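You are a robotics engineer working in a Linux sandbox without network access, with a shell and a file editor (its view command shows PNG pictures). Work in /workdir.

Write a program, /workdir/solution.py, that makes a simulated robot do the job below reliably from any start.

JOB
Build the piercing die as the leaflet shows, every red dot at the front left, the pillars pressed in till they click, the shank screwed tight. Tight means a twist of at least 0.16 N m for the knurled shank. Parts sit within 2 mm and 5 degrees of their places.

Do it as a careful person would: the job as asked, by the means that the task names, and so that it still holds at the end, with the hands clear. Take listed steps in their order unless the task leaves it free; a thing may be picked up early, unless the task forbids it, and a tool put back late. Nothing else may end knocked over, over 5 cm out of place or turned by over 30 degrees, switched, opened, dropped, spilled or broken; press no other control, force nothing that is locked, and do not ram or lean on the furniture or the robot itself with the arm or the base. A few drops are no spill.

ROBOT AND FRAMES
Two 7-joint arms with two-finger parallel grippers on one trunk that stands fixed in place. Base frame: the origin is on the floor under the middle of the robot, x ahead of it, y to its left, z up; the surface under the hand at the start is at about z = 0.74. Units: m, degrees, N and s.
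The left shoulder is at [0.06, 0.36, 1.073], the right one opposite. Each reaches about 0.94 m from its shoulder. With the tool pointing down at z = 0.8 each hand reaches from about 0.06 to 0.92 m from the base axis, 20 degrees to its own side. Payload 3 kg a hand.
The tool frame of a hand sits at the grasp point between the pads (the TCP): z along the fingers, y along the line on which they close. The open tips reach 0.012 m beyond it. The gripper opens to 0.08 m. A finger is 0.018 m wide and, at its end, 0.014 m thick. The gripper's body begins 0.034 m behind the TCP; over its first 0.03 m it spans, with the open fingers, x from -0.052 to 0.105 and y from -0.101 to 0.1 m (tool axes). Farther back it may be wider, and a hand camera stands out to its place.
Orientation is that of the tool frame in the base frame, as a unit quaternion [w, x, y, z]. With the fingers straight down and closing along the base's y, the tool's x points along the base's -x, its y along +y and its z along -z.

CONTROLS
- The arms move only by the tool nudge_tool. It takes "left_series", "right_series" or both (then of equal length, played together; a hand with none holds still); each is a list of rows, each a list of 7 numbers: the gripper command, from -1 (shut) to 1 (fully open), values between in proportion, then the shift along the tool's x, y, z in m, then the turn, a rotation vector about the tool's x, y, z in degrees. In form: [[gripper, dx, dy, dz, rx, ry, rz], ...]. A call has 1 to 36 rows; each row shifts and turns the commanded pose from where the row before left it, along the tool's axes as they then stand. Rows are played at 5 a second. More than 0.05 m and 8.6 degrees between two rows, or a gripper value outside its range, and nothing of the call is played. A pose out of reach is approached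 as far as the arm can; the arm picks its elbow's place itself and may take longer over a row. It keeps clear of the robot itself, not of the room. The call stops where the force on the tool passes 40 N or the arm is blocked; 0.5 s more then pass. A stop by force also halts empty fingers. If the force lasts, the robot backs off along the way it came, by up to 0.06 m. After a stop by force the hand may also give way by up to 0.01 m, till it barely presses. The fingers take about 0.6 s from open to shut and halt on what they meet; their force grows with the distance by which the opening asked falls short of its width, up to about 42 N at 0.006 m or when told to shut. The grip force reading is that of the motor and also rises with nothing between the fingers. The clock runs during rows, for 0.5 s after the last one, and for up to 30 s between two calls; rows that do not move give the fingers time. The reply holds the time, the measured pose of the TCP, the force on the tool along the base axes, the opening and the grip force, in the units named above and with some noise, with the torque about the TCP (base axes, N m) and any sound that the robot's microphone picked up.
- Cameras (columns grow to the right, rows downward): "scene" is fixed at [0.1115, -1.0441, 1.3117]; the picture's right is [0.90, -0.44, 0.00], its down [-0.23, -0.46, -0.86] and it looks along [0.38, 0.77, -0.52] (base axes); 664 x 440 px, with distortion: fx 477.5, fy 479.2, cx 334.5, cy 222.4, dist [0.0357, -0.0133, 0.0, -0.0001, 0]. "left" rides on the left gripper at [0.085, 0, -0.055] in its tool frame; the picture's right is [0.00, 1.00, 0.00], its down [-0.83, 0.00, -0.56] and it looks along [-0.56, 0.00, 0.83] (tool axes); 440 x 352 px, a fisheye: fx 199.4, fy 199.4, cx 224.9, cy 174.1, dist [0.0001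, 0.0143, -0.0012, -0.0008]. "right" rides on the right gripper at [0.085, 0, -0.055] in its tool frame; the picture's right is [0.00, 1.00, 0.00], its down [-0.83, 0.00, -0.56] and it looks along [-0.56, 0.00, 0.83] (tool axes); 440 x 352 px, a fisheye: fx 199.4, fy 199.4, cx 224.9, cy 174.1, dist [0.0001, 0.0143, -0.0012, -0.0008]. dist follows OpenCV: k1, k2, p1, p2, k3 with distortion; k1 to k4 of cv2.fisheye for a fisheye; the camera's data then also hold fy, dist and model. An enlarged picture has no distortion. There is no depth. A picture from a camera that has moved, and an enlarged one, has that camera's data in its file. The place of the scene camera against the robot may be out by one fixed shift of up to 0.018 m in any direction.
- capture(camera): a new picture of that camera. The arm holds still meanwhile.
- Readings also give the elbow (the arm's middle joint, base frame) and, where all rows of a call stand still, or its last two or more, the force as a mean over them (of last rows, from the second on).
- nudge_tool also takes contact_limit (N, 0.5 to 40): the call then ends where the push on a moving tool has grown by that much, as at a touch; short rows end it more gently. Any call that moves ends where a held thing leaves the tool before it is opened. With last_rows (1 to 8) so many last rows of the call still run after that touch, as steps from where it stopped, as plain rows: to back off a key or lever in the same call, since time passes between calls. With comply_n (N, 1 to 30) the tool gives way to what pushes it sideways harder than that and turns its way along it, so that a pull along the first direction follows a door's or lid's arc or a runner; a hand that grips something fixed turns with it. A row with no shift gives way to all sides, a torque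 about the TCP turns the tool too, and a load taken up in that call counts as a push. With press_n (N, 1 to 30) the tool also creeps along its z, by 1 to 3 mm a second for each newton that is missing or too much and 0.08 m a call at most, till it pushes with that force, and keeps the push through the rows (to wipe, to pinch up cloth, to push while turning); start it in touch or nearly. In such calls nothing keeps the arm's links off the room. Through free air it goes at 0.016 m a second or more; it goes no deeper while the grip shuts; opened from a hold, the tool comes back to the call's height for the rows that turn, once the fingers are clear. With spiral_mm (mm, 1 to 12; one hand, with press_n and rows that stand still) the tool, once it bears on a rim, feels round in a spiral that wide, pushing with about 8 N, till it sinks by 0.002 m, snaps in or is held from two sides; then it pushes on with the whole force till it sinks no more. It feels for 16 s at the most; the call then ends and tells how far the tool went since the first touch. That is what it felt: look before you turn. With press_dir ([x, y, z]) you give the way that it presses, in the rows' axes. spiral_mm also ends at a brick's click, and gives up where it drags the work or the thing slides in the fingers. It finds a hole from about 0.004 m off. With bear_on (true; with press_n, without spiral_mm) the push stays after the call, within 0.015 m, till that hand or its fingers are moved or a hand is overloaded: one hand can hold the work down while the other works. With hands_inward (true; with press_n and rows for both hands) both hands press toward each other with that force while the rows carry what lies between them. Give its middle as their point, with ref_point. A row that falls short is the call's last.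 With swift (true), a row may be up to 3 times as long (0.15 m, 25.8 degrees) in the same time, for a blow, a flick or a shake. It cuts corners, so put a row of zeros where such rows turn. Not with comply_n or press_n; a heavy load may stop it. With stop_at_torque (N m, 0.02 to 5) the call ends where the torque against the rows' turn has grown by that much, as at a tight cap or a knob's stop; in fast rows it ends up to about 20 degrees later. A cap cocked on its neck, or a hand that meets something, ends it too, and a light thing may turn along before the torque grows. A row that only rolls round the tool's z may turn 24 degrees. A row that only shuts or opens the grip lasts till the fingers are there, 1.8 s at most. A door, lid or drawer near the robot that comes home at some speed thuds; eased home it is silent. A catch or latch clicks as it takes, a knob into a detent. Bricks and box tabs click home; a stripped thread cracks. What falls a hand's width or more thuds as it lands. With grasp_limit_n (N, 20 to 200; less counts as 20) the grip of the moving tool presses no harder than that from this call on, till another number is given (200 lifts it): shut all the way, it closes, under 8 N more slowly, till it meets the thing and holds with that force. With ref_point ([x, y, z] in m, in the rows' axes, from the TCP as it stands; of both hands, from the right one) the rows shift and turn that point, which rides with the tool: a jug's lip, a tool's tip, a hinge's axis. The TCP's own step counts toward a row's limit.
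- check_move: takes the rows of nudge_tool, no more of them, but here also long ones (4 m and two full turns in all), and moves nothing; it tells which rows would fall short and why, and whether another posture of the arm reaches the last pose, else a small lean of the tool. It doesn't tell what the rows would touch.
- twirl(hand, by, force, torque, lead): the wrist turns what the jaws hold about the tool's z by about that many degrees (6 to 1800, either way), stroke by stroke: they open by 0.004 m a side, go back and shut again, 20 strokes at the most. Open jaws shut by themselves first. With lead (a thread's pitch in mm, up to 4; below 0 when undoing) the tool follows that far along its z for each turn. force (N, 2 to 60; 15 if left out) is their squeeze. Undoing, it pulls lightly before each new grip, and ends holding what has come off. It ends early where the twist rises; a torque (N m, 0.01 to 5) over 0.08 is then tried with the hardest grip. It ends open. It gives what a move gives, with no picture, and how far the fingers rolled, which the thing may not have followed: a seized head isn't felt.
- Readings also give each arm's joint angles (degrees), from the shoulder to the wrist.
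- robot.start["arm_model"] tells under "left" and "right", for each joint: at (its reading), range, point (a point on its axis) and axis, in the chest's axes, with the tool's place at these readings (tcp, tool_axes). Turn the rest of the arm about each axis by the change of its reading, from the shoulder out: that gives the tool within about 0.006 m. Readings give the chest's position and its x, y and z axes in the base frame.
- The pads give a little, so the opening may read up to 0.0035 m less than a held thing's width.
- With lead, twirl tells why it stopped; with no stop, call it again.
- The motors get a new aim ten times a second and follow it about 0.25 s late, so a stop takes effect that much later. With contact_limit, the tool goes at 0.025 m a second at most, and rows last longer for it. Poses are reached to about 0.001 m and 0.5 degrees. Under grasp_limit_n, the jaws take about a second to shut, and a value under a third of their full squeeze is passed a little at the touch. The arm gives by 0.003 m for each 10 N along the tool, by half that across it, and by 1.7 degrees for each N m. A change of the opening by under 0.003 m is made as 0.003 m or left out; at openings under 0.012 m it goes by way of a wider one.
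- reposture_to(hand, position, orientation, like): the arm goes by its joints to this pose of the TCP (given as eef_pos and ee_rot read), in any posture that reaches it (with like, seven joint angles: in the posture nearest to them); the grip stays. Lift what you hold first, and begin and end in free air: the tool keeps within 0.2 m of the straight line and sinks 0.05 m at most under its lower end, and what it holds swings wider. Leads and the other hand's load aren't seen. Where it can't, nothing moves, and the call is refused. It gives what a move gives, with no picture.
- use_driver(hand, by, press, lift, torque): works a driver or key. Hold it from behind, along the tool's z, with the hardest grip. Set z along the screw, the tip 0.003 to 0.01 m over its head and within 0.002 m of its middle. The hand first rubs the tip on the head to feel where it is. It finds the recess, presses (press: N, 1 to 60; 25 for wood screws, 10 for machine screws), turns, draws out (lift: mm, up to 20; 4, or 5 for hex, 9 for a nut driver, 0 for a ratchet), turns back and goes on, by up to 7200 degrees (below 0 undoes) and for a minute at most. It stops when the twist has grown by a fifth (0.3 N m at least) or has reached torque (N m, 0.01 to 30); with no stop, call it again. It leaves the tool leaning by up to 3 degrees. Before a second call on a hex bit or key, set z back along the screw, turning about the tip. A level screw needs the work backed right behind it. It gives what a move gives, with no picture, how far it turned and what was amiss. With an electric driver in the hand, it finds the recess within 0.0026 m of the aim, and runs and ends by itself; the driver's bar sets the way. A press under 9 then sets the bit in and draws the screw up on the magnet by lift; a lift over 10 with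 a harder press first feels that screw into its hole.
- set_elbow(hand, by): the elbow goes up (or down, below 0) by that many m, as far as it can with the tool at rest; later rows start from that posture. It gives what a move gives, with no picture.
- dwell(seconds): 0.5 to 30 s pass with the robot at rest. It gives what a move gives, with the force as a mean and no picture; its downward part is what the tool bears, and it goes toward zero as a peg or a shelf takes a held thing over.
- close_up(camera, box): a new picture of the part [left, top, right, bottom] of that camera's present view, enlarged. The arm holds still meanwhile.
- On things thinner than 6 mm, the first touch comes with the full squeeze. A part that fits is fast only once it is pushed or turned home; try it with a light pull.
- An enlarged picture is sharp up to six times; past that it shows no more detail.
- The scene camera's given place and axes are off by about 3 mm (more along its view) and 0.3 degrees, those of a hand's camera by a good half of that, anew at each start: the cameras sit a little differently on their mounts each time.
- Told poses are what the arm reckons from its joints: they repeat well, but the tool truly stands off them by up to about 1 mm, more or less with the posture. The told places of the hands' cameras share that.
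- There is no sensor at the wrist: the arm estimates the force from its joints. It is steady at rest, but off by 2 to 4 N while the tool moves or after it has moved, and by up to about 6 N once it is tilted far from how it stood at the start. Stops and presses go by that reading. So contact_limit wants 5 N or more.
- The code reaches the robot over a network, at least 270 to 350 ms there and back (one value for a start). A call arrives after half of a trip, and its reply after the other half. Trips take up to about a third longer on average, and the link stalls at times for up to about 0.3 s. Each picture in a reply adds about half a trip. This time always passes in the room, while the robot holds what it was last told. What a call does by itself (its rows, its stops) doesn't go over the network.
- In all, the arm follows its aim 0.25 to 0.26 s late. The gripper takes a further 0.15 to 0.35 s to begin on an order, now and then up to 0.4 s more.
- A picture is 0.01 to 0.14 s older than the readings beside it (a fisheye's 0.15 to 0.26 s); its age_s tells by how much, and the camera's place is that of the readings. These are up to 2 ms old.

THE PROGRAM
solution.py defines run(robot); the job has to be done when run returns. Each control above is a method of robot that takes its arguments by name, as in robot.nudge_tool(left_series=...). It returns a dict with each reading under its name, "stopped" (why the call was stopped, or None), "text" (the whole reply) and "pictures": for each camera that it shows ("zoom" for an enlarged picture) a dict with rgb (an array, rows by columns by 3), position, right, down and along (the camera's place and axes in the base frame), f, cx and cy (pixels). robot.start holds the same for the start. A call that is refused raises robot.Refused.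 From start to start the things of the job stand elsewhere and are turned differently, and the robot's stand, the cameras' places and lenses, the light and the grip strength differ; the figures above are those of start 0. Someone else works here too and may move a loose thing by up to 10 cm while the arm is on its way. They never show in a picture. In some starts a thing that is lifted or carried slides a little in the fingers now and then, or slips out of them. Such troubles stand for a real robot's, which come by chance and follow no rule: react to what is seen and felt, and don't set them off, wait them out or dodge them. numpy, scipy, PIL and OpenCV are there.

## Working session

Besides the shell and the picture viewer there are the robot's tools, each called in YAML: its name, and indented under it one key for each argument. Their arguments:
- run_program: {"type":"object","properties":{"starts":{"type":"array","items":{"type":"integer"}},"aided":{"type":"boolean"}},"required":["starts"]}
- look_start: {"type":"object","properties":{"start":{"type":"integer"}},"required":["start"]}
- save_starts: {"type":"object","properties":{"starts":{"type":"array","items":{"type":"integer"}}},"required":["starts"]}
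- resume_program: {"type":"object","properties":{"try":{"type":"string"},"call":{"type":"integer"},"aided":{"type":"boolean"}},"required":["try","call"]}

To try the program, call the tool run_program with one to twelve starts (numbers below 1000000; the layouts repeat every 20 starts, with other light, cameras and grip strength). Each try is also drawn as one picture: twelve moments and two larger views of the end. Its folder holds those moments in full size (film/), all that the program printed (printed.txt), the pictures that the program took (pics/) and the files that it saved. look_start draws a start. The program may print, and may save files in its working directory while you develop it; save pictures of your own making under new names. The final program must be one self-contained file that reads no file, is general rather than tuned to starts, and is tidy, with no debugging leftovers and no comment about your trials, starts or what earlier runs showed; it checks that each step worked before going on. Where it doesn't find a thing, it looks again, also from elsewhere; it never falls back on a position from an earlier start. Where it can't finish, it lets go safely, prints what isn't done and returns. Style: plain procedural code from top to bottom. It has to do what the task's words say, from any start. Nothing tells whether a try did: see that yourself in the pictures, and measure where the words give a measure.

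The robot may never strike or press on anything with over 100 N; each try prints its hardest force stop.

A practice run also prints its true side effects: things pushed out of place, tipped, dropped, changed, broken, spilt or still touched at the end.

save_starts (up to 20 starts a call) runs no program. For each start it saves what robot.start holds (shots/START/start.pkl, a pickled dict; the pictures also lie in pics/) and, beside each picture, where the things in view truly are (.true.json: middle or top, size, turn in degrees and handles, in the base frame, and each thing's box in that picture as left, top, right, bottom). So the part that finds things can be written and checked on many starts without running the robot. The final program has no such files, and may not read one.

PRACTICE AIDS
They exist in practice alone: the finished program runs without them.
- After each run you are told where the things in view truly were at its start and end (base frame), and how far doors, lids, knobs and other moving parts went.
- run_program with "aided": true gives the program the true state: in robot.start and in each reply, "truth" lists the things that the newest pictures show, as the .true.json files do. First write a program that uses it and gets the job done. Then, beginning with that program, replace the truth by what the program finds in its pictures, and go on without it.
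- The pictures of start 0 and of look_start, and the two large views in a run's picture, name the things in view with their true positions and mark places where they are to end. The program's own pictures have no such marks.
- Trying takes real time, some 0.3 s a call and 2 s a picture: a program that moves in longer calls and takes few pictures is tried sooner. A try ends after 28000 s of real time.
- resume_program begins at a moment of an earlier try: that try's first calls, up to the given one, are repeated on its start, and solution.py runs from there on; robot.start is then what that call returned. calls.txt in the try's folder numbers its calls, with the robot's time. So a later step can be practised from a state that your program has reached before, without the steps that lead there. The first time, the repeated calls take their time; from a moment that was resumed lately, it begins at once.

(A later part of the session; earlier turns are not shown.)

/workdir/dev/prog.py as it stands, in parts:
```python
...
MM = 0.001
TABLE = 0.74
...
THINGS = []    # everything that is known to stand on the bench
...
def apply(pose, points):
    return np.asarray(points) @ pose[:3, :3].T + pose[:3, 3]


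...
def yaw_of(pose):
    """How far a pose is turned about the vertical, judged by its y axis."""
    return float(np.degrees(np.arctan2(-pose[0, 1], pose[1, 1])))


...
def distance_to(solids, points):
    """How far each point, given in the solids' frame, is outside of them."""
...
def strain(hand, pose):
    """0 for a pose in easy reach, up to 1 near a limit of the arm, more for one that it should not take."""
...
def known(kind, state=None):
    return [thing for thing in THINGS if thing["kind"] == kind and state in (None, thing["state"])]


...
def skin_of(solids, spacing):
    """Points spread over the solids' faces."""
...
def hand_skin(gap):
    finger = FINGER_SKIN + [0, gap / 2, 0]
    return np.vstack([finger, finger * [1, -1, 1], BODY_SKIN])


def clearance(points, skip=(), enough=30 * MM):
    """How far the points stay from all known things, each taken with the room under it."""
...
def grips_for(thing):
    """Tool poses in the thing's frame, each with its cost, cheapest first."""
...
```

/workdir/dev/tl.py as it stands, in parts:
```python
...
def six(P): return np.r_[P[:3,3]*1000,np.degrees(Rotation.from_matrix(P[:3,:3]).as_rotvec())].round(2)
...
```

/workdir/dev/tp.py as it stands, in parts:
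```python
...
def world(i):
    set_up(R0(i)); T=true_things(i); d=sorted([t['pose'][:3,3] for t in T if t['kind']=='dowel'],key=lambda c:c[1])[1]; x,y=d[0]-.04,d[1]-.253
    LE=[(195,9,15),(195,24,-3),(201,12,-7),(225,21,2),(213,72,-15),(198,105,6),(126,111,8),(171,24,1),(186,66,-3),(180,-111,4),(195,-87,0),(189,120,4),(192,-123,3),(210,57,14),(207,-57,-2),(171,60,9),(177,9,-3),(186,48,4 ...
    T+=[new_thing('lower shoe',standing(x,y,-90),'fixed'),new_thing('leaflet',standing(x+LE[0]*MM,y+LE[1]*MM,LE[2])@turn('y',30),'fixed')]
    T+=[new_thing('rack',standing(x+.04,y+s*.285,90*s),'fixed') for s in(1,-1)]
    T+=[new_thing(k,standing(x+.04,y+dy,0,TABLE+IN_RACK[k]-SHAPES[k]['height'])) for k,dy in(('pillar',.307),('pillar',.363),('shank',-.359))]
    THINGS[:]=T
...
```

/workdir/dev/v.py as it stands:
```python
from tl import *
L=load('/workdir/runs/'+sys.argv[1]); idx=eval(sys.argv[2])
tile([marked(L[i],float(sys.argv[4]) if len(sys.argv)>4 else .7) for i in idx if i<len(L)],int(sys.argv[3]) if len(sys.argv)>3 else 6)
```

run_program:
  starts: [3,5]

```text
start 3: the program ran to its end; ended at 1074 s after 598 calls; force stops 0; side effects: pd collar0 on the floor; picture: runs/020_start3/film.png
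truly, at the start (base frame, m): dowel middle [0.665, -0.037, 0.775], turned -90.0 degrees; stop collar middle [0.546, 0.102, 0.755], turned 42.0 degrees; pillar spring middle [0.468, -0.465, 0.756], turned -61.0 degrees; dowel middle [0.665, -0.083, 0.775], turned -90.0 degrees; stop collar middle [0.712, 0.141, 0.755], turned -79.0 degrees; pillar spring middle [0.504, -0.399, 0.756], turned 58.0 degrees; small die button middle [0.411, -0.03, 0.753], turned -68.0 degrees; small punch middle [0.456, -0.374, 0.768], turned -13.0 degrees; medium die button middle [0.444, -0.233, 0.753], turned 52.0 degrees; medium punch middle [0.545, -0.645, 0.768], turned 128.0 degrees; large die button middle [0.469, -0.076, 0.753], turned 165.0 degrees; large punch middle [0.75, -0.391, 0.768], turned 26.0 degrees; die block middle [0.542, -0.023, 0.748], turned -111.0 degrees; stripper plate middle [0.547, 0.212, 0.744], turned -176.0 degrees; punch plate middle [0.681, -0.816, 0.745], turned 156.0 degrees; upper die shoe middle [0.798, -0.631, 0.756], turned 71.0 degrees
truly, at the end (base frame, m): dowel middle [0.636, -0.336, 0.766], turned -30.0 degrees; stop collar middle [0.999, -0.958, 0.015], turned 119.0 degrees; pillar spring middle [0.468, -0.465, 0.756], turned -61.0 degrees; dowel middle [0.61, -0.246, 0.766], turned -105.0 degrees; stop collar middle [0.625, -0.214, 0.779], turned 34.0 degrees; pillar spring middle [0.504, -0.399, 0.756], turned 58.0 degrees; small die button middle [0.625, -0.266, 0.777], turned -98.0 degrees; small punch middle [0.456, -0.374, 0.768], turned -13.0 degrees; medium die button middle [0.625, -0.29, 0.777], turned 128.0 degrees; medium punch middle [0.545, -0.645, 0.768], turned 128.0 degrees; large die button middle [0.625, -0.315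, 0.777], turned -135.0 degrees; large punch middle [0.75, -0.391, 0.768], turned 26.0 degrees; die block middle [0.625, -0.29, 0.772], turned -90.0 degrees; stripper plate middle [0.547, 0.212, 0.744], turned -176.0 degrees; punch plate middle [0.681, -0.816, 0.745], turned 156.0 degrees; upper die shoe middle [0.798, -0.631, 0.756], turned 71.0 degrees
ol; {}
Trying again, as the collar slipped out of the right hand.
   at 630.1 pic 127 [array([613.28, -79.43, 853.76,   0.02,   0.04,  27.77])]
      634.7 right {} err [-1.  -0.1 -0.2] [-0.   0.1  0.1] F [-0.9, 0.3, -0.8] T [-0.13, -0.26, -0.14] w 0.01  {'heard': 'thud'}
  search ['collar'] [('die block', array([ 624.83, -289.27,  764.  ,    0.  ,    0.  ,  -89.68]))]
('collar', -76, 0, 24, 136) left cost 4.9 grip [ 0.   0.  32.5] pitch -16 yaws -30 -45 spare 9.000000000000002 fall 50.0 t=797 pic 189
  hover 0.51 [ 0.07 -0.5  -0.4   0.    0.    0.  ]
  near 0.52 [-0.02 -0.42 -0.14  0.    0.    0.  ]
  hold 0.66 [-0.38 -0.02 -0.07  0.09  0.38 -0.03] 0.0289
      839.1 left {} err [ 86.2 287.9 -85.5] [ -3.1   0.5 -11.7] F [0.0, -0.6, -0.8] T [-0.01, 0.02, 0.1] w 0.0 stopped in row 5 (left hand): the held thing left the tool;  {}
Trying again, as the collar slipped out of the left hand.
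   at 839.1 pic 193 [array([711.34,  73.41, 820.51,  -0.09,   0.58, -32.61])]
  search ['collar'] [('collar', array([713.43, 195.24, 740.  ,   0.  ,   0.  ,  -0.  ]))]
('collar', -76, 0, 24, 136) left cost 4.9 grip [ 0.   0.  32.5] pitch -16 yaws -15 -45 spare 9.000000000000002 fall 50.0 t=995 pic 255
  hover 0.47 [ 1.05 -0.26 -0.54  0.    0.    0.  ]
  near 0.45 [ 0.74 -0.23  0.08  0.    0.    0.  ]
  hold 0.62 [ 0.01 -0.02 -0.08 -0.09 -0.07  0.03] 0.0292
  hold 0.66 [-0.03 -0.01  0.03 -0.02 -0.02  0.01] 0.0292
  die 0.61 [-0.24 -0.53  0.61  0.    0.   -0.28]
  hold 0.67 [-0.01 -0.01  0.01 -0.02 -0.01  0.01] 0.0292
  die 0.59 [-0.39 -0.52  0.54  0.    0.   -0.21]
   in 113.5 [0. 0. 0.] [ -0.2   0.2 112.9]
   in 112.3 [0.2 0.2 0.1] [ -0.1   0.2 112. ]
   in 111.1 [-0.2 -0.7 -0.5] [  0.2   0.2 110.7]
   in 109.9 [ 0.1 -0.3  0. ] [ -0.    0.4 109.4]
   in 108.7 [-0.1 -0.6 -0.2] [  0.1   0.3 108.1]
   in 107.5 [-0.1 -0.9  0. ] [  0.3   0.2 107.7]
   in 106.3 [-0.8 -0.4 -0.2] [  0.3   0.4 105.9]
   in 105.1 [-1.2 -0.5  0.2] [  0.5   0.4 104.5]
   in 99.1 [-2.3 -0.5  0.3] [ 0.4  0.3 99.1]
   in 93.1 [ 0.7 -0.1  0. ] [ 0.7 -0.  92.8]
   in 87.1 [-0.6  0.7 -0.8] [ 0.7 -0.  86.9]
   in 81.1 [-0.6  0.1 -0.1] [ 0.4  0.2 80.8]
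   in 75.1 [0.2 0.3 0.8] [ 0.6  0.  75.3]
   in 69.1 [-0.3  0.1  0.8] [ 0.7 -0.  69.3]
   in 63.1 [-0.4  0.1  0.7] [ 1.   0.  63.5]
   in 57.1 [-0.1 -0.3  0.3] [ 1.2 -0.  57.4]
   in 51.1 [-0.9 -0.9  1.4] [ 1.1  0.1 51.8]
   end 50.0 [-0.9 -0.4  1. ] [ 1.2  0.2 50.4]
  went True
  after 0.49 [ 1.05  0.83 -1.22]
TROUBLE the collar could not be brought to its place

start 5: the program ran to its end; ended at 371 s after 214 calls; force stops 0; side effects: none; picture: runs/020_start5/film.png
truly, at the start (base frame, m): dowel middle [0.715, 0.013, 0.775], turned -90.0 degrees; stop collar middle [0.538, 0.076, 0.755], turned 103.0 degrees; pillar spring middle [0.683, -0.744, 0.756], turned -40.0 degrees; dowel middle [0.715, -0.033, 0.775], turned -90.0 degrees; stop collar middle [0.621, -0.086, 0.755], turned -176.0 degrees; pillar spring middle [0.531, -0.736, 0.756], turned 15.0 degrees; small die button middle [0.762, -0.377, 0.753], turned 158.0 degrees; small punch middle [0.79, -0.587, 0.768], turned -7.0 degrees; medium die button middle [0.476, -0.282, 0.753], turned 78.0 degrees; medium punch middle [0.579, -0.644, 0.768], turned -135.0 degrees; large die button middle [0.763, -0.26, 0.753], turned -18.0 degrees; large punch middle [0.487, -0.657, 0.768], turned 156.0 degrees; die block middle [0.504, 0.205, 0.748], turned -63.0 degrees; stripper plate middle [0.512, -0.096, 0.744], turned -80.0 degrees; punch plate middle [0.526, -0.48, 0.745], turned 96.0 degrees; upper die shoe middle [0.626, -0.515, 0.756], turned -97.0 degrees
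truly, at the end (base frame, m): dowel middle [0.66, -0.196, 0.766], turned -15.0 degrees; stop collar middle [0.538, 0.076, 0.755], turned 103.0 degrees; pillar spring middle [0.683, -0.744, 0.756], turned -40.0 degrees; dowel middle [0.71, -0.182, 0.77], turned -81.0 degrees; stop collar middle [0.621, -0.086, 0.755], turned -176.0 degrees; pillar spring middle [0.531, -0.736, 0.756], turned 15.0 degrees; small die button middle [0.762, -0.377, 0.753], turned 158.0 degrees; small punch middle [0.79, -0.587, 0.768], turned -7.0 degrees; medium die button middle [0.476, -0.282, 0.753], turned 78.0 degrees; medium punch middle [0.579, -0.644, 0.768], turned -135.0 degrees; large die button middle [0.763, -0.26, 0.753], turned -18.0 degrees; large punch middle [0.487, -0.657, 0.768], turned 156.0 degrees; die block middle [0.504, 0.205, 0.748], turned -63.0 degrees; stripper plate middle [0.512, -0.096, 0.744], turned -80.0 degrees; punch plate middle [0.526, -0.48, 0.745], turned 96.0 degrees; upper die shoe middle [0.626, -0.515, 0.756], turned -97.0 degrees
, ('spring', [0.531, -0.736], 0.5), ('spring', [0.683, -0.744], 0.48), ('collar', [0.539, 0.076], 0.46), ('shank', [0.715, -0.6], 0.54), ('pillar', [0.716, 0.124], 0.47), ('pillar', [0.715, 0.068], 0.44), ('rack', [0.715, -0.526], 0.6), ('rack', [0.716, 0.045], 0.53), ('dowel', [0.715, -0.033], 0.53), ('dowel', [0.716, 0.013], 0.52), ('large button', [0.764, -0.26], 0.54), ('small button', [0.763, -0.377], 0.53), ('medium button', [0.477, -0.284], 0.5), ('small punch', [0.79, -0.588], 0.49), ('medium punch', [0.578, -0.644], 0.46), ('large punch', [0.487, -0.658], 0.38)]
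('dowel', -44, -15, 12, 24) right cost 0.7 grip [ 0.  0. 29.] pitch -0 yaws 30 15 spare 9.000000000000002 fall 0.0 t=145 pic 40
  hover 0.69 [-0.41 -0.87  0.22  0.    0.    0.  ]
  neighbour collar 0.42 [-0.73 -1.12]
  neighbour pillar 0.68 [-0.27  0.73]
  neighbour dowel 0.6 [-1.25 -0.16]
  near 0.54 [-0.47 -0.83  0.23  0.    0.    0.  ]
  hold 0.55 [ 0.12 -0.05 -0.12 -0.02 -0.08  0.  ] 0.0109
      176.3 right {} err [-0.1 -0.4  0.3] [ 0.2  0.2 -0.4] F [-1.5, -2.8, -1.7] T [0.42, -0.19, 0.39] w 0.0 stopped in row 10 (right hand): the held thing left the tool {}
Trying again, as the dowel slipped out of the right hand.
   at 176.3 pic 44 [array([ 658.82, -197.4 ,  794.26,   -0.2 ,    0.15,   15.74])]
  search ['dowel'] [('large punch', array([ 486.64, -657.95,  740.  ,    0.  ,    0.  ,    0.  ]))]
('dowel', -44, -15, 12, 24) right cost 1.4 grip [ 0.  0. 29.] pitch -0 yaws -60 15 spare 9.000000000000002 fall 0.0 t=316 pic 106
  hover 0.63 [-1.39 -0.84  0.2   0.    0.   -0.  ]
  neighbour pillar 0.54 [-0.83 -1.38]
  near 0.46 [-1.46 -0.55  0.66  0.    0.   -0.  ]
  hold 0.56 [-0.03  0.07 -0.15  0.06 -0.04  0.  ] 0.0109
  hold 0.59 [ 0.04 -0.02 -0.02  0.1  -0.03  0.  ] 0.0109
  die 0.57 [-0.34  0.47  0.4   0.    0.   -0.1 ]
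  hold 0.55 [ 0.07  0.01 -0.03  0.07  0.03  0.  ] 0.0109
  die 0.55 [-0.26  0.53  0.45  0.    0.   -0.13]
   in 13.5 [0. 0. 0.] [ 0.4 -0.4 13. ]
   in 12.3 [-0.3 -1.5  0.4] [ 0.6 -0.6 12. ]
   in 11.1 [-1.  -1.3  0.6] [ 0.6 -0.6 10.7]
   in 9.9 [-2.  -2.3  2.4] [ 0.3 -0.4 10.2]
   in 8.7 [-3.6 -1.6  1. ] [ 0.2 -0.1  8.1]
   in 7.5 [-1.4  1.1  1.5] [ 0.4 -0.1  7.6]
   in 6.3 [-1.5 -2.1  0.3] [0.3 0.1 6.4]
   in 5.1 [-0.1  0.7  0.8] [ 0.7 -0.2  5.5]
   in -0.9 [-0.5  1.7  3.7] [0.9 0.2 0.3]
   in -0.9 [-0.5  1.8  3.6] [0.9 0.2 0.3]
   end -1.5 [-2.3 -0.1  5.7] [ 1.  -0.1  0.3]
  went True
  after 0.59 [ 0.79 -1.39  1.62]
TROUBLE the dowel could not be brought to its place
```

```bash
cd /workdir/dev; cat > /tmp/l.py <<'E'
import sys; sys.path.insert(0,'/workdir/dev')
from tp import *
for i in (1,18):
    world(i); b=known('die block')[0]; print(i,six(b['pose']))
    for t in THINGS:
        if t is not b:
            sk=apply(t['pose'],skin_of(t['solids'],2*MM)); q=apply(inv(b['pose']),sk); d=distance_to(b['solids'],q)
            if d.min()<.06: print('   ',t['kind'],(d.min()*1000).round(1),(q[d.argmin()]*1000).round(0),t['height'])
    out=[]
    for c,g in grips_for(b):
        for sp in (3,):
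            pts=apply(b['pose']@g,hand_skin(b['width']+2*sp*MM))
            out.append((round(clearance(pts,[b])*1000,1),round(clearance(pts,[t for t in THINGS if t is not b])*1000,1),round((pts[:,2].min()-TABLE)*1000,1),round(c,1),(g[:3,3]*1000).round(),round(np.degrees(np.arcsin(g[2,0]))),round(yaw_of(g)),round(strain('left',b['pose']@g),2),round(strain('right',b['pose']@g),2)))
    for o in sorted(out,key=lambda o:(-o[0],o[3]))[:6]: print(o)
E
python3 /tmp/l.py
```

```text
1 [546.  39. 740.   0.   0.  93.]
    dowel 37.5 [ 20. -64.  21.] 0.028
    dowel 35.1 [-26. -62.  21.] 0.028
    rack 17.6 [-46. -45.   0.] 0.006
    pillar 40.5 [ 71. -64.   6.] 0.13
(np.float64(0.5), np.float64(3.0), np.float64(10.5), 2.0, array([ 0.,  0., 22.]), 0, 0, 1.25, 0.0)
(np.float64(0.5), np.float64(3.0), np.float64(10.5), 2.0, array([ 0.,  0., 22.]), 0, 180, 0.0, 1.25)
(np.float64(0.5), np.float64(3.0), np.float64(10.5), 2.6, array([-11.,   0.,  22.]), 0, 0, 1.25, 0.0)
(np.float64(0.5), np.float64(3.0), np.float64(10.5), 2.6, array([-11.,   0.,  22.]), 0, 180, 0.0, 1.25)
(np.float64(0.5), np.float64(3.0), np.float64(10.5), 2.6, array([11.,  0., 22.]), 0, 0, 1.25, 0.0)
(np.float64(0.5), np.float64(3.0), np.float64(10.5), 2.6, array([11.,  0., 22.]), 0, 180, 0.0, 1.25)
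18 [ 801.   91.  740.   -0.   -0. -109.]
(30.0, np.float64(3.0), np.float64(3.0), 0.0, array([ 0.,  0., 15.]), 0, 0, 0.93, 9.0)
(30.0, np.float64(3.0), np.float64(3.0), 0.0, array([ 0.,  0., 15.]), 0, 180, 0.93, 9.0)
(30.0, np.float64(3.0), np.float64(2.9), 0.5, array([ 0.,  0., 16.]), 8, 0, 0.95, 9.0)
(30.0, np.float64(3.0), np.float64(2.9), 0.5, array([ 0.,  0., 16.]), 8, 180, 0.93, 9.0)
(30.0, np.float64(3.0), np.float64(3.0), 0.6, array([-11.,   0.,  15.]), 0, 0, 0.93, 9.0)
(30.0, np.float64(3.0), np.float64(3.0), 0.6, array([-11.,   0.,  15.]), 0, 180, 0.93, 9.0)
```

```bash
cd /workdir; awk '$1>600 && $1<636' runs/020_start3/moves.txt | cut -c1-250; echo; awk '$1>830 && $1<845' runs/020_start3/moves.txt | cut -c1-250; echo;  awk '$1>165 && $1<182' runs/020_start5/moves.txt | cut -c1-250; grep -n "^(" runs/020_start3/printed.txt | cut -c1-150; grep -B7 -m1 "Trying" runs/020_start3/printed.txt | cut -c1-330
```

```text
615.5 right {} err [-0.1 -0.2  2.1] [-0.2 -0.1 -0. ] F [0.2, -0.1, 0.4] T [0.06, -0.07, -0.02] w 0.0478  {}
620.2 right {'contact_limit': 12} err [-0.4  0.3 -0.1] [-0.2 -0.1 -0. ] F [-0.3, -0.2, 0.4] T [0.09, 0.11, 0.13] w 0.0478  {}
622.9 right {'contact_limit': 9} err [ 0.3  0.3 -0.1] [-0.2 -0.1 -0. ] F [0.4, -1.3, 1.1] T [0.1, 0.07, 0.08] w 0.0478  {}
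625.0 right {} err [-0.  -0.2 -0. ] [0.2 0.1 0.1] F [-0.2, -1.3, 0.8] T [0.01, 0.11, -0.01] w 0.0294  {}
627.5 right {} err [-0.4 -0.  -0.1] [0.2 0.1 0.1] F [0.0, 0.6, -0.6] T [-0.08, -0.08, -0.11] w 0.0294  {}
630.1 right {} err [-11.1 133.8 -52.2] [ -0.1   0.  -12.4] F [0.9, -0.1, -0.4] T [-0.01, -0.13, -0.03] w 0.0 stopped in row 9 (right hand): the held thing left the tool; {}
632.0 right {} err [ 0.1 -0.1 -0.4] [ 0.1  0.1 -0. ] F [0.8, -0.2, -0.4] T [-0.04, -0.11, -0.03] w 0.01  {}
634.7 right {} err [-1.  -0.1 -0.2] [-0.   0.1  0.1] F [-0.9, 0.3, -0.8] T [-0.13, -0.26, -0.14] w 0.01  {'heard': 'thud'}

830.3 left {'contact_limit': 12} err [ 0.5  0.7 -0. ] [-0.2 -0.   0.1] F [-0.7, -0.1, 0.7] T [-0.04, -0.09, 0.26] w 0.0479  {}
833.0 left {'contact_limit': 9} err [ 0.1  0.2 -0.2] [-0.  -0.4 -0. ] F [-0.8, 0.0, -1.4] T [-0.24, 0.02, 0.29] w 0.0479  {}
834.9 left {} err [ 0.2  0.1 -0. ] [-0.  -0.3 -0. ] F [-0.6, -0.1, -1.3] T [-0.2, 0.01, 0.27] w 0.0289  {}
837.3 left {} err [0.2 0.3 0.4] [-0.  -0.3 -0. ] F [-1.1, 0.4, -1.2] T [-0.26, -0.11, 0.01] w 0.0289  {}
839.1 left {} err [ 86.2 287.9 -85.5] [ -3.1   0.5 -11.7] F [0.0, -0.6, -0.8] T [-0.01, 0.02, 0.1] w 0.0 stopped in row 5 (left hand): the held thing left the tool;  {}
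840.8 left {} err [-0.3 -0.3  0.1] [ 0.1 -0.2  0. ] F [0.3, -0.3, -1.3] T [0.04, 0.05, 0.09] w 0.01  {}
843.9 left {} err [-0.1  0.6  0.1] [ 0.1 -0.2  0. ] F [-0.3, -0.6, -0.4] T [-0.03, 0.14, 0.12] w 0.01  {}

166.9 right {'contact_limit': 12} err [-0.3 -0.4 -0.2] [0.1 0.  0.1] F [-0.9, -0.7, 0.1] T [0.25, -0.29, 0.52] w 0.0304  {}
169.4 right {'contact_limit': 9} err [-0.4 -1.  -0.7] [0.1 0.  0.1] F [-0.4, -0.2, -1.9] T [0.22, -0.07, 0.19] w 0.0304  {}
171.3 right {} err [-0.2 -0.6 -0.3] [0.2 0.  0.1] F [-0.2, -0.3, -1.8] T [0.22, -0.09, 0.19] w 0.0109  {}
173.6 right {} err [-0.8  0.3  0.1] [0.1 0.  0.1] F [-1.4, 0.3, -1.6] T [0.22, -0.22, 0.13] w 0.0109  {}
176.3 right {} err [-0.1 -0.4  0.3] [ 0.2  0.2 -0.4] F [-1.5, -2.8, -1.7] T [0.42, -0.19, 0.39] w 0.0 stopped in row 10 (right hand): the held thing left the tool {}
178.1 right {} err [0.  0.2 0. ] [ 0.  -0.1  0. ] F [-1.7, -2.2, -1.7] T [0.35, -0.23, 0.43] w 0.01  {}
181.4 right {} err [-0.7 -0.1 -0.2] [ 0.  -0.1  0. ] F [-1.0, -1.6, -1.1] T [0.57, -0.21, -0.05] w 0.01  {}
4:('dowel', -44, -15, 12, 24) right cost 0.8 grip [ 0.  0. 29.] pitch -0 yaws 30 15 spare 9.000000000000002 fall 0.0 t=151 pic 40
26:('dowel', 46, 11, 12, 24) right cost 1.7 grip [ 0.  0. 29.] pitch -0 yaws -60 0 spare 9.000000000000002 fall 0.0 t=209 pic 50
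52:('die block', 0, 0, 24, 40) right cost 0.2 grip [ 0.  0. 15.] pitch -0 yaws 69 90 spare 9.000000000000002 fall 0.0 t=264 pic 60
59:('die block', 0, 0, 24, 40) right cost 0.9 grip [11.  0. 15.] pitch -0 yaws 70 90 spare 9.000000000000002 fall 0.0 t=287 pic 65
81:('small button', -24, 0, 24, 40) right cost 0.0 grip [ 0.  0. 30.] pitch -0 yaws 45 15 spare 9.000000000000002 fall 0.0 t=334 pic 75
102:('medium button', 0, 0, 24, 40) right cost 0.5 grip [ 0.  0. 30.] pitch -0 yaws 15 90 spare 9.000000000000002 fall 0.0 t=381 pic 85
122:('large button', 25, 0, 24, 40) right cost 0.2 grip [ 0.  0. 30.] pitch -0 yaws 30 90 spare 9.000000000000002 fall 0.0 t=426 pic 94
142:('pillar', -76, 0, 6, 24) right cost 0.0 grip [  0.   0. 120.] pitch -0 yaws 45 15 spare 9.000000000000002 fall 0.0 t=474 pic 103
168:('pillar', 76, 0, 6, 24) right cost 0.0 grip [  0.   0. 120.] pitch -0 yaws 30 0 spare 9.000000000000002 fall 0.0 t=529 pic 113
195:('collar', -76, 0, 24, 136) right cost 2.1 grip [ 0.  0. 32.] pitch -0 yaws 45 15 spare 9.000000000000002 fall 50.0 t=584 pic 123
205:('collar', -76, 0, 24, 136) left cost 4.9 grip [ 0.   0.  32.5] pitch -16 yaws -30 -45 spare 9.000000000000002 fall 50.0 t=797 pic 189
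213:('collar', -76, 0, 24, 136) left cost 4.9 grip [ 0.   0.  32.5] pitch -16 yaws -15 -45 spare 9.000000000000002 fall 50.0 t=995 pic 255
   end -1.5 [-1.5  0.   5. ] [-0.6  0.2  0.7]
  went True
  after 0.61 [-0.14 -0.69  0.6 ]
('die block', 0, 0, 24, 40) right cost 0.2 grip [ 0.  0. 15.] pitch -0 yaws 69 90 spare 9.000000000000002 fall 0.0 t=264 pic 60
  hover 0.72 [-0.02  0.51  0.36  0.    0.    0.5 ]
  neighbour large button 0.58 [ 0.78 -0.5 ]
  near 0.32 [-0.44  0.43 -0.11  0.    0.    0.44]
Trying again, as the fingers did not close on the die block.
```

View /workdir/runs/020_start5/film.png

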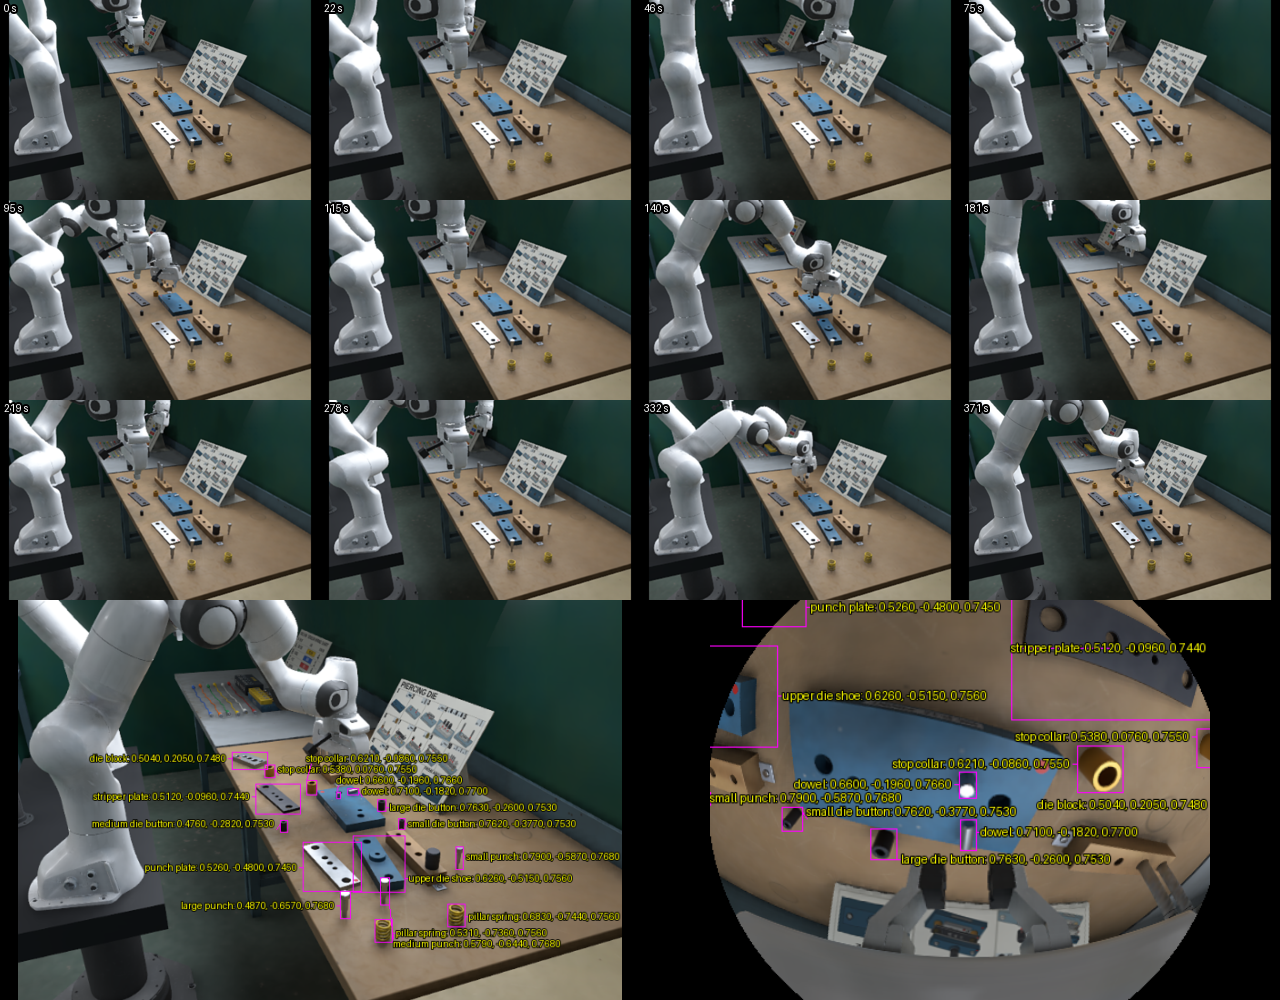

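```bash
cd /workdir; python3 - <<'E'
import re,glob,numpy as np
for f in sorted(glob.glob('runs/0[12]*/printed.txt')):
    cur=None;n=0;out=[]
    for l in open(f):
        if l.startswith("('") or l.startswith('aside'): cur=l[:22].strip(); k=0
        m=re.match(r'  hold (\S+) \[(.*?)\]',l)
        if m:
            v=np.array(m[2].split(),float); k+=1; n+=k==1
            if k>1 and (abs(v[:3]).max()>.6 or abs(v[3:]).max()>.6): out.append((cur,k,m[1],v.round(1).tolist()))
        if 'slid?' in l: out.append((cur,l.strip()))
        if 'Trying' in l: out.append((cur,n,l.strip()[16:]))
    if n: print(f,n); [print('    ',o) for o in out]
E
awk '$1>270 && $1<290' runs/020_start3/moves.txt | cut -c1-200; cd dev; python3 v.py 020_start3 "range(60,66)" 6 .6
```

```text
runs/010_start0/printed.txt 1
runs/012_start0/printed.txt 8
     ("('dowel', -44, -15, 12", 2, '0.66', [-0.1, 0.6, -0.2, -0.1, -0.0, 0.0])
     ("('dowel', -44, -15, 12", 3, '0.71', [-0.0, 0.6, -0.2, -0.0, -0.2, 0.0])
     ("('dowel', 46, 11, 12,", 2, '0.51', [-0.4, 0.6, -0.8, 0.1, 0.0, 0.0])
     ("('dowel', 46, 11, 12,", 3, '0.54', [-0.5, 0.7, -0.7, 0.2, 0.0, 0.0])
     ("('dowel', 46, 11, 12,", 4, '0.56', [-0.5, 0.7, -0.7, 0.1, 0.7, 0.0])
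     ("('die block', 0, 0, 25", 2, '0.61', [0.1, 0.6, -0.0, -0.1, -0.4, 0.0])
     ("('die block', 0, 0, 25", 3, '0.66', [0.2, 0.7, -0.1, -0.2, -0.3, 0.0])
     ("('die block', 0, 0, 25", 4, '0.68', [0.2, 0.7, -0.1, -0.3, -0.4, 0.0])
     ("('medium button', 0, 0", 2, '0.51', [0.4, -0.2, -0.3, 0.1, -0.7, -0.0])
     ("('medium button', 0, 0", 3, '0.53', [0.6, -0.2, -0.5, 0.2, -0.5, -0.0])
     ("('medium button', 0, 0", 4, '0.54', [0.5, -0.2, -0.4, 0.1, -0.7, -0.0])
     ("('large button', 25, 0", 2, '0.51', [-0.3, 0.5, -0.3, 0.0, -0.7, 0.0])
     ("('large button', 25, 0", 3, '0.42', [0.1, 0.3, -0.5, 0.0, -0.7, 0.0])
     ("('large button', 25, 0", 4, '0.47', [-0.1, 0.5, -0.4, -0.0, -1.0, -0.0])
     ("('pillar', -76, 0, 5,", 2, '0.66', [0.3, 0.7, -0.2, 0.2, -0.0, -0.0])
     ("('pillar', -76, 0, 5,", 3, '0.72', [0.4, 0.7, -0.3, 0.1, -0.0, -0.0])
     ("('pillar', -76, 0, 5,", 4, '0.67', [0.4, 0.7, -0.3, -0.0, -0.1, -0.0])
     ("('pillar', -76, 0, 5,", 5, '0.65', [0.5, 0.7, -0.3, 0.0, 0.4, -0.0])
runs/014_start0/printed.txt 12
     ("('dowel', -44, -15, 12", 2, '0.55', [0.8, -0.0, 0.6, 0.1, 0.2, -0.0])
     ("('spring', -76, 0, 62,", 11, ' the spring is not where it was.')
     ("('spring', -76, 0, 62,", 12, ' the spring slipped out of the right hand.')
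     ("('spring', -76, 0, 62,", 12, ' the spring is not where it was.')
     ("('spring', -76, 0, 62,", 12, ' the spring is not where it was.')
     ("('spring', -76, 0, 62,", 12, ' the spring is not where it was.')
     ("('spring', -76, 0, 62,", 12, ' the spring is not where it was.')
     ("('spring', -76, 0, 62,", 12, ' the spring is not where it was.')
     ("('spring', -76, 0, 62,", 12, ' the spring is not where it was.')
runs/014_start1/printed.txt 10
runs/014_start3/printed.txt 16
     ("('collar', 76, 0, 24,", 9, ' the collar is not where it was.')
     ("('punch plate', 0, 0,", 'slid? 0.34 0.75 [ 0.44  0.01 -0.14  0.08 -3.08 -0.14]')
     ("('punch plate', 0, 0,", 3, '0.75', [0.4, 0.0, -0.1, 0.1, -3.1, -0.1])
     ("('small punch', -24, 0", 'slid? 0.27 0.28 [ -2.09  -0.38   7.7    0.08 -11.4    0.01]')
     ("('small punch', -24, 0", 2, '0.27', [0.5, 0.0, 0.7, 0.0, 0.0, -0.0])
     ("('small punch', -24, 0", 'slid? 0.28 0.27 [ 4.7  -0.37  5.42  0.01 -9.11 -0.01]')
     ("('small punch', -24, 0", 3, '0.28', [-0.5, 0.0, -1.0, -0.0, -0.1, 0.0])
     ("('medium punch', 0, 0,", 16, ' the right hand was stopped on its way: it fell short.')
runs/020_start3/printed.txt 11
     ("('die block', 0, 0, 24", 2, ' the fingers did not close on the die block.')
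     ("('die block', 0, 0, 24", 'slid? 0.13 0.66 [-0.63 -0.02  6.61 -0.01  6.72 -0.26]')
     ("('die block', 0, 0, 24", 2, '0.66', [-0.6, -0.0, 6.6, -0.0, 6.7, -0.3])
     ("('collar', -76, 0, 24,", 9, ' the collar slipped out of the right hand.')
     ("('collar', -76, 0, 24,", 10, ' the collar slipped out of the left hand.')
runs/020_start5/printed.txt 2
     ("('dowel', -44, -15, 12", 1, ' the dowel slipped out of the right hand.')
272.4 right {'contact_limit': 12} err [ 0.  -0.6  0.3] [0.  0.  0.1] F [0.2, -0.6, 0.6] T [0.06, -0.01, 0.28] w 0.0716  {}
275.3 right {'contact_limit': 9} err [ 0.5 -0.1  0.4] [0. 0. 0.] F [0.9, 0.0, 2.2] T [-0.12, -0.06, 0.14] w 0.0716  {}
277.4 right {} err [ 0.3 -0.1  0.3] [-0.  0.  0.] F [0.9, -0.1, 2.1] T [-0.12, -0.04, 0.13] w 0.0  {}
279.1 right {} err [ 0.3 -0.1  0.3] [-0.  0.  0.] F [0.8, 0.0, 2.1] T [-0.12, -0.04, 0.12] w 0.01  {}
283.1 right {} err [ 0.4 -0.3 -0.1] [-0.  0.  0.] F [-0.1, 0.3, 0.8] T [0.03, -0.22, 0.0] w 0.01  {}
286.6 right {} err [ 0.3  0.6 -0.1] [-0.   0.1  0.1] F [-0.4, 0.3, -0.6] T [-0.06, -0.16, -0.09] w 0.0797  {}
```

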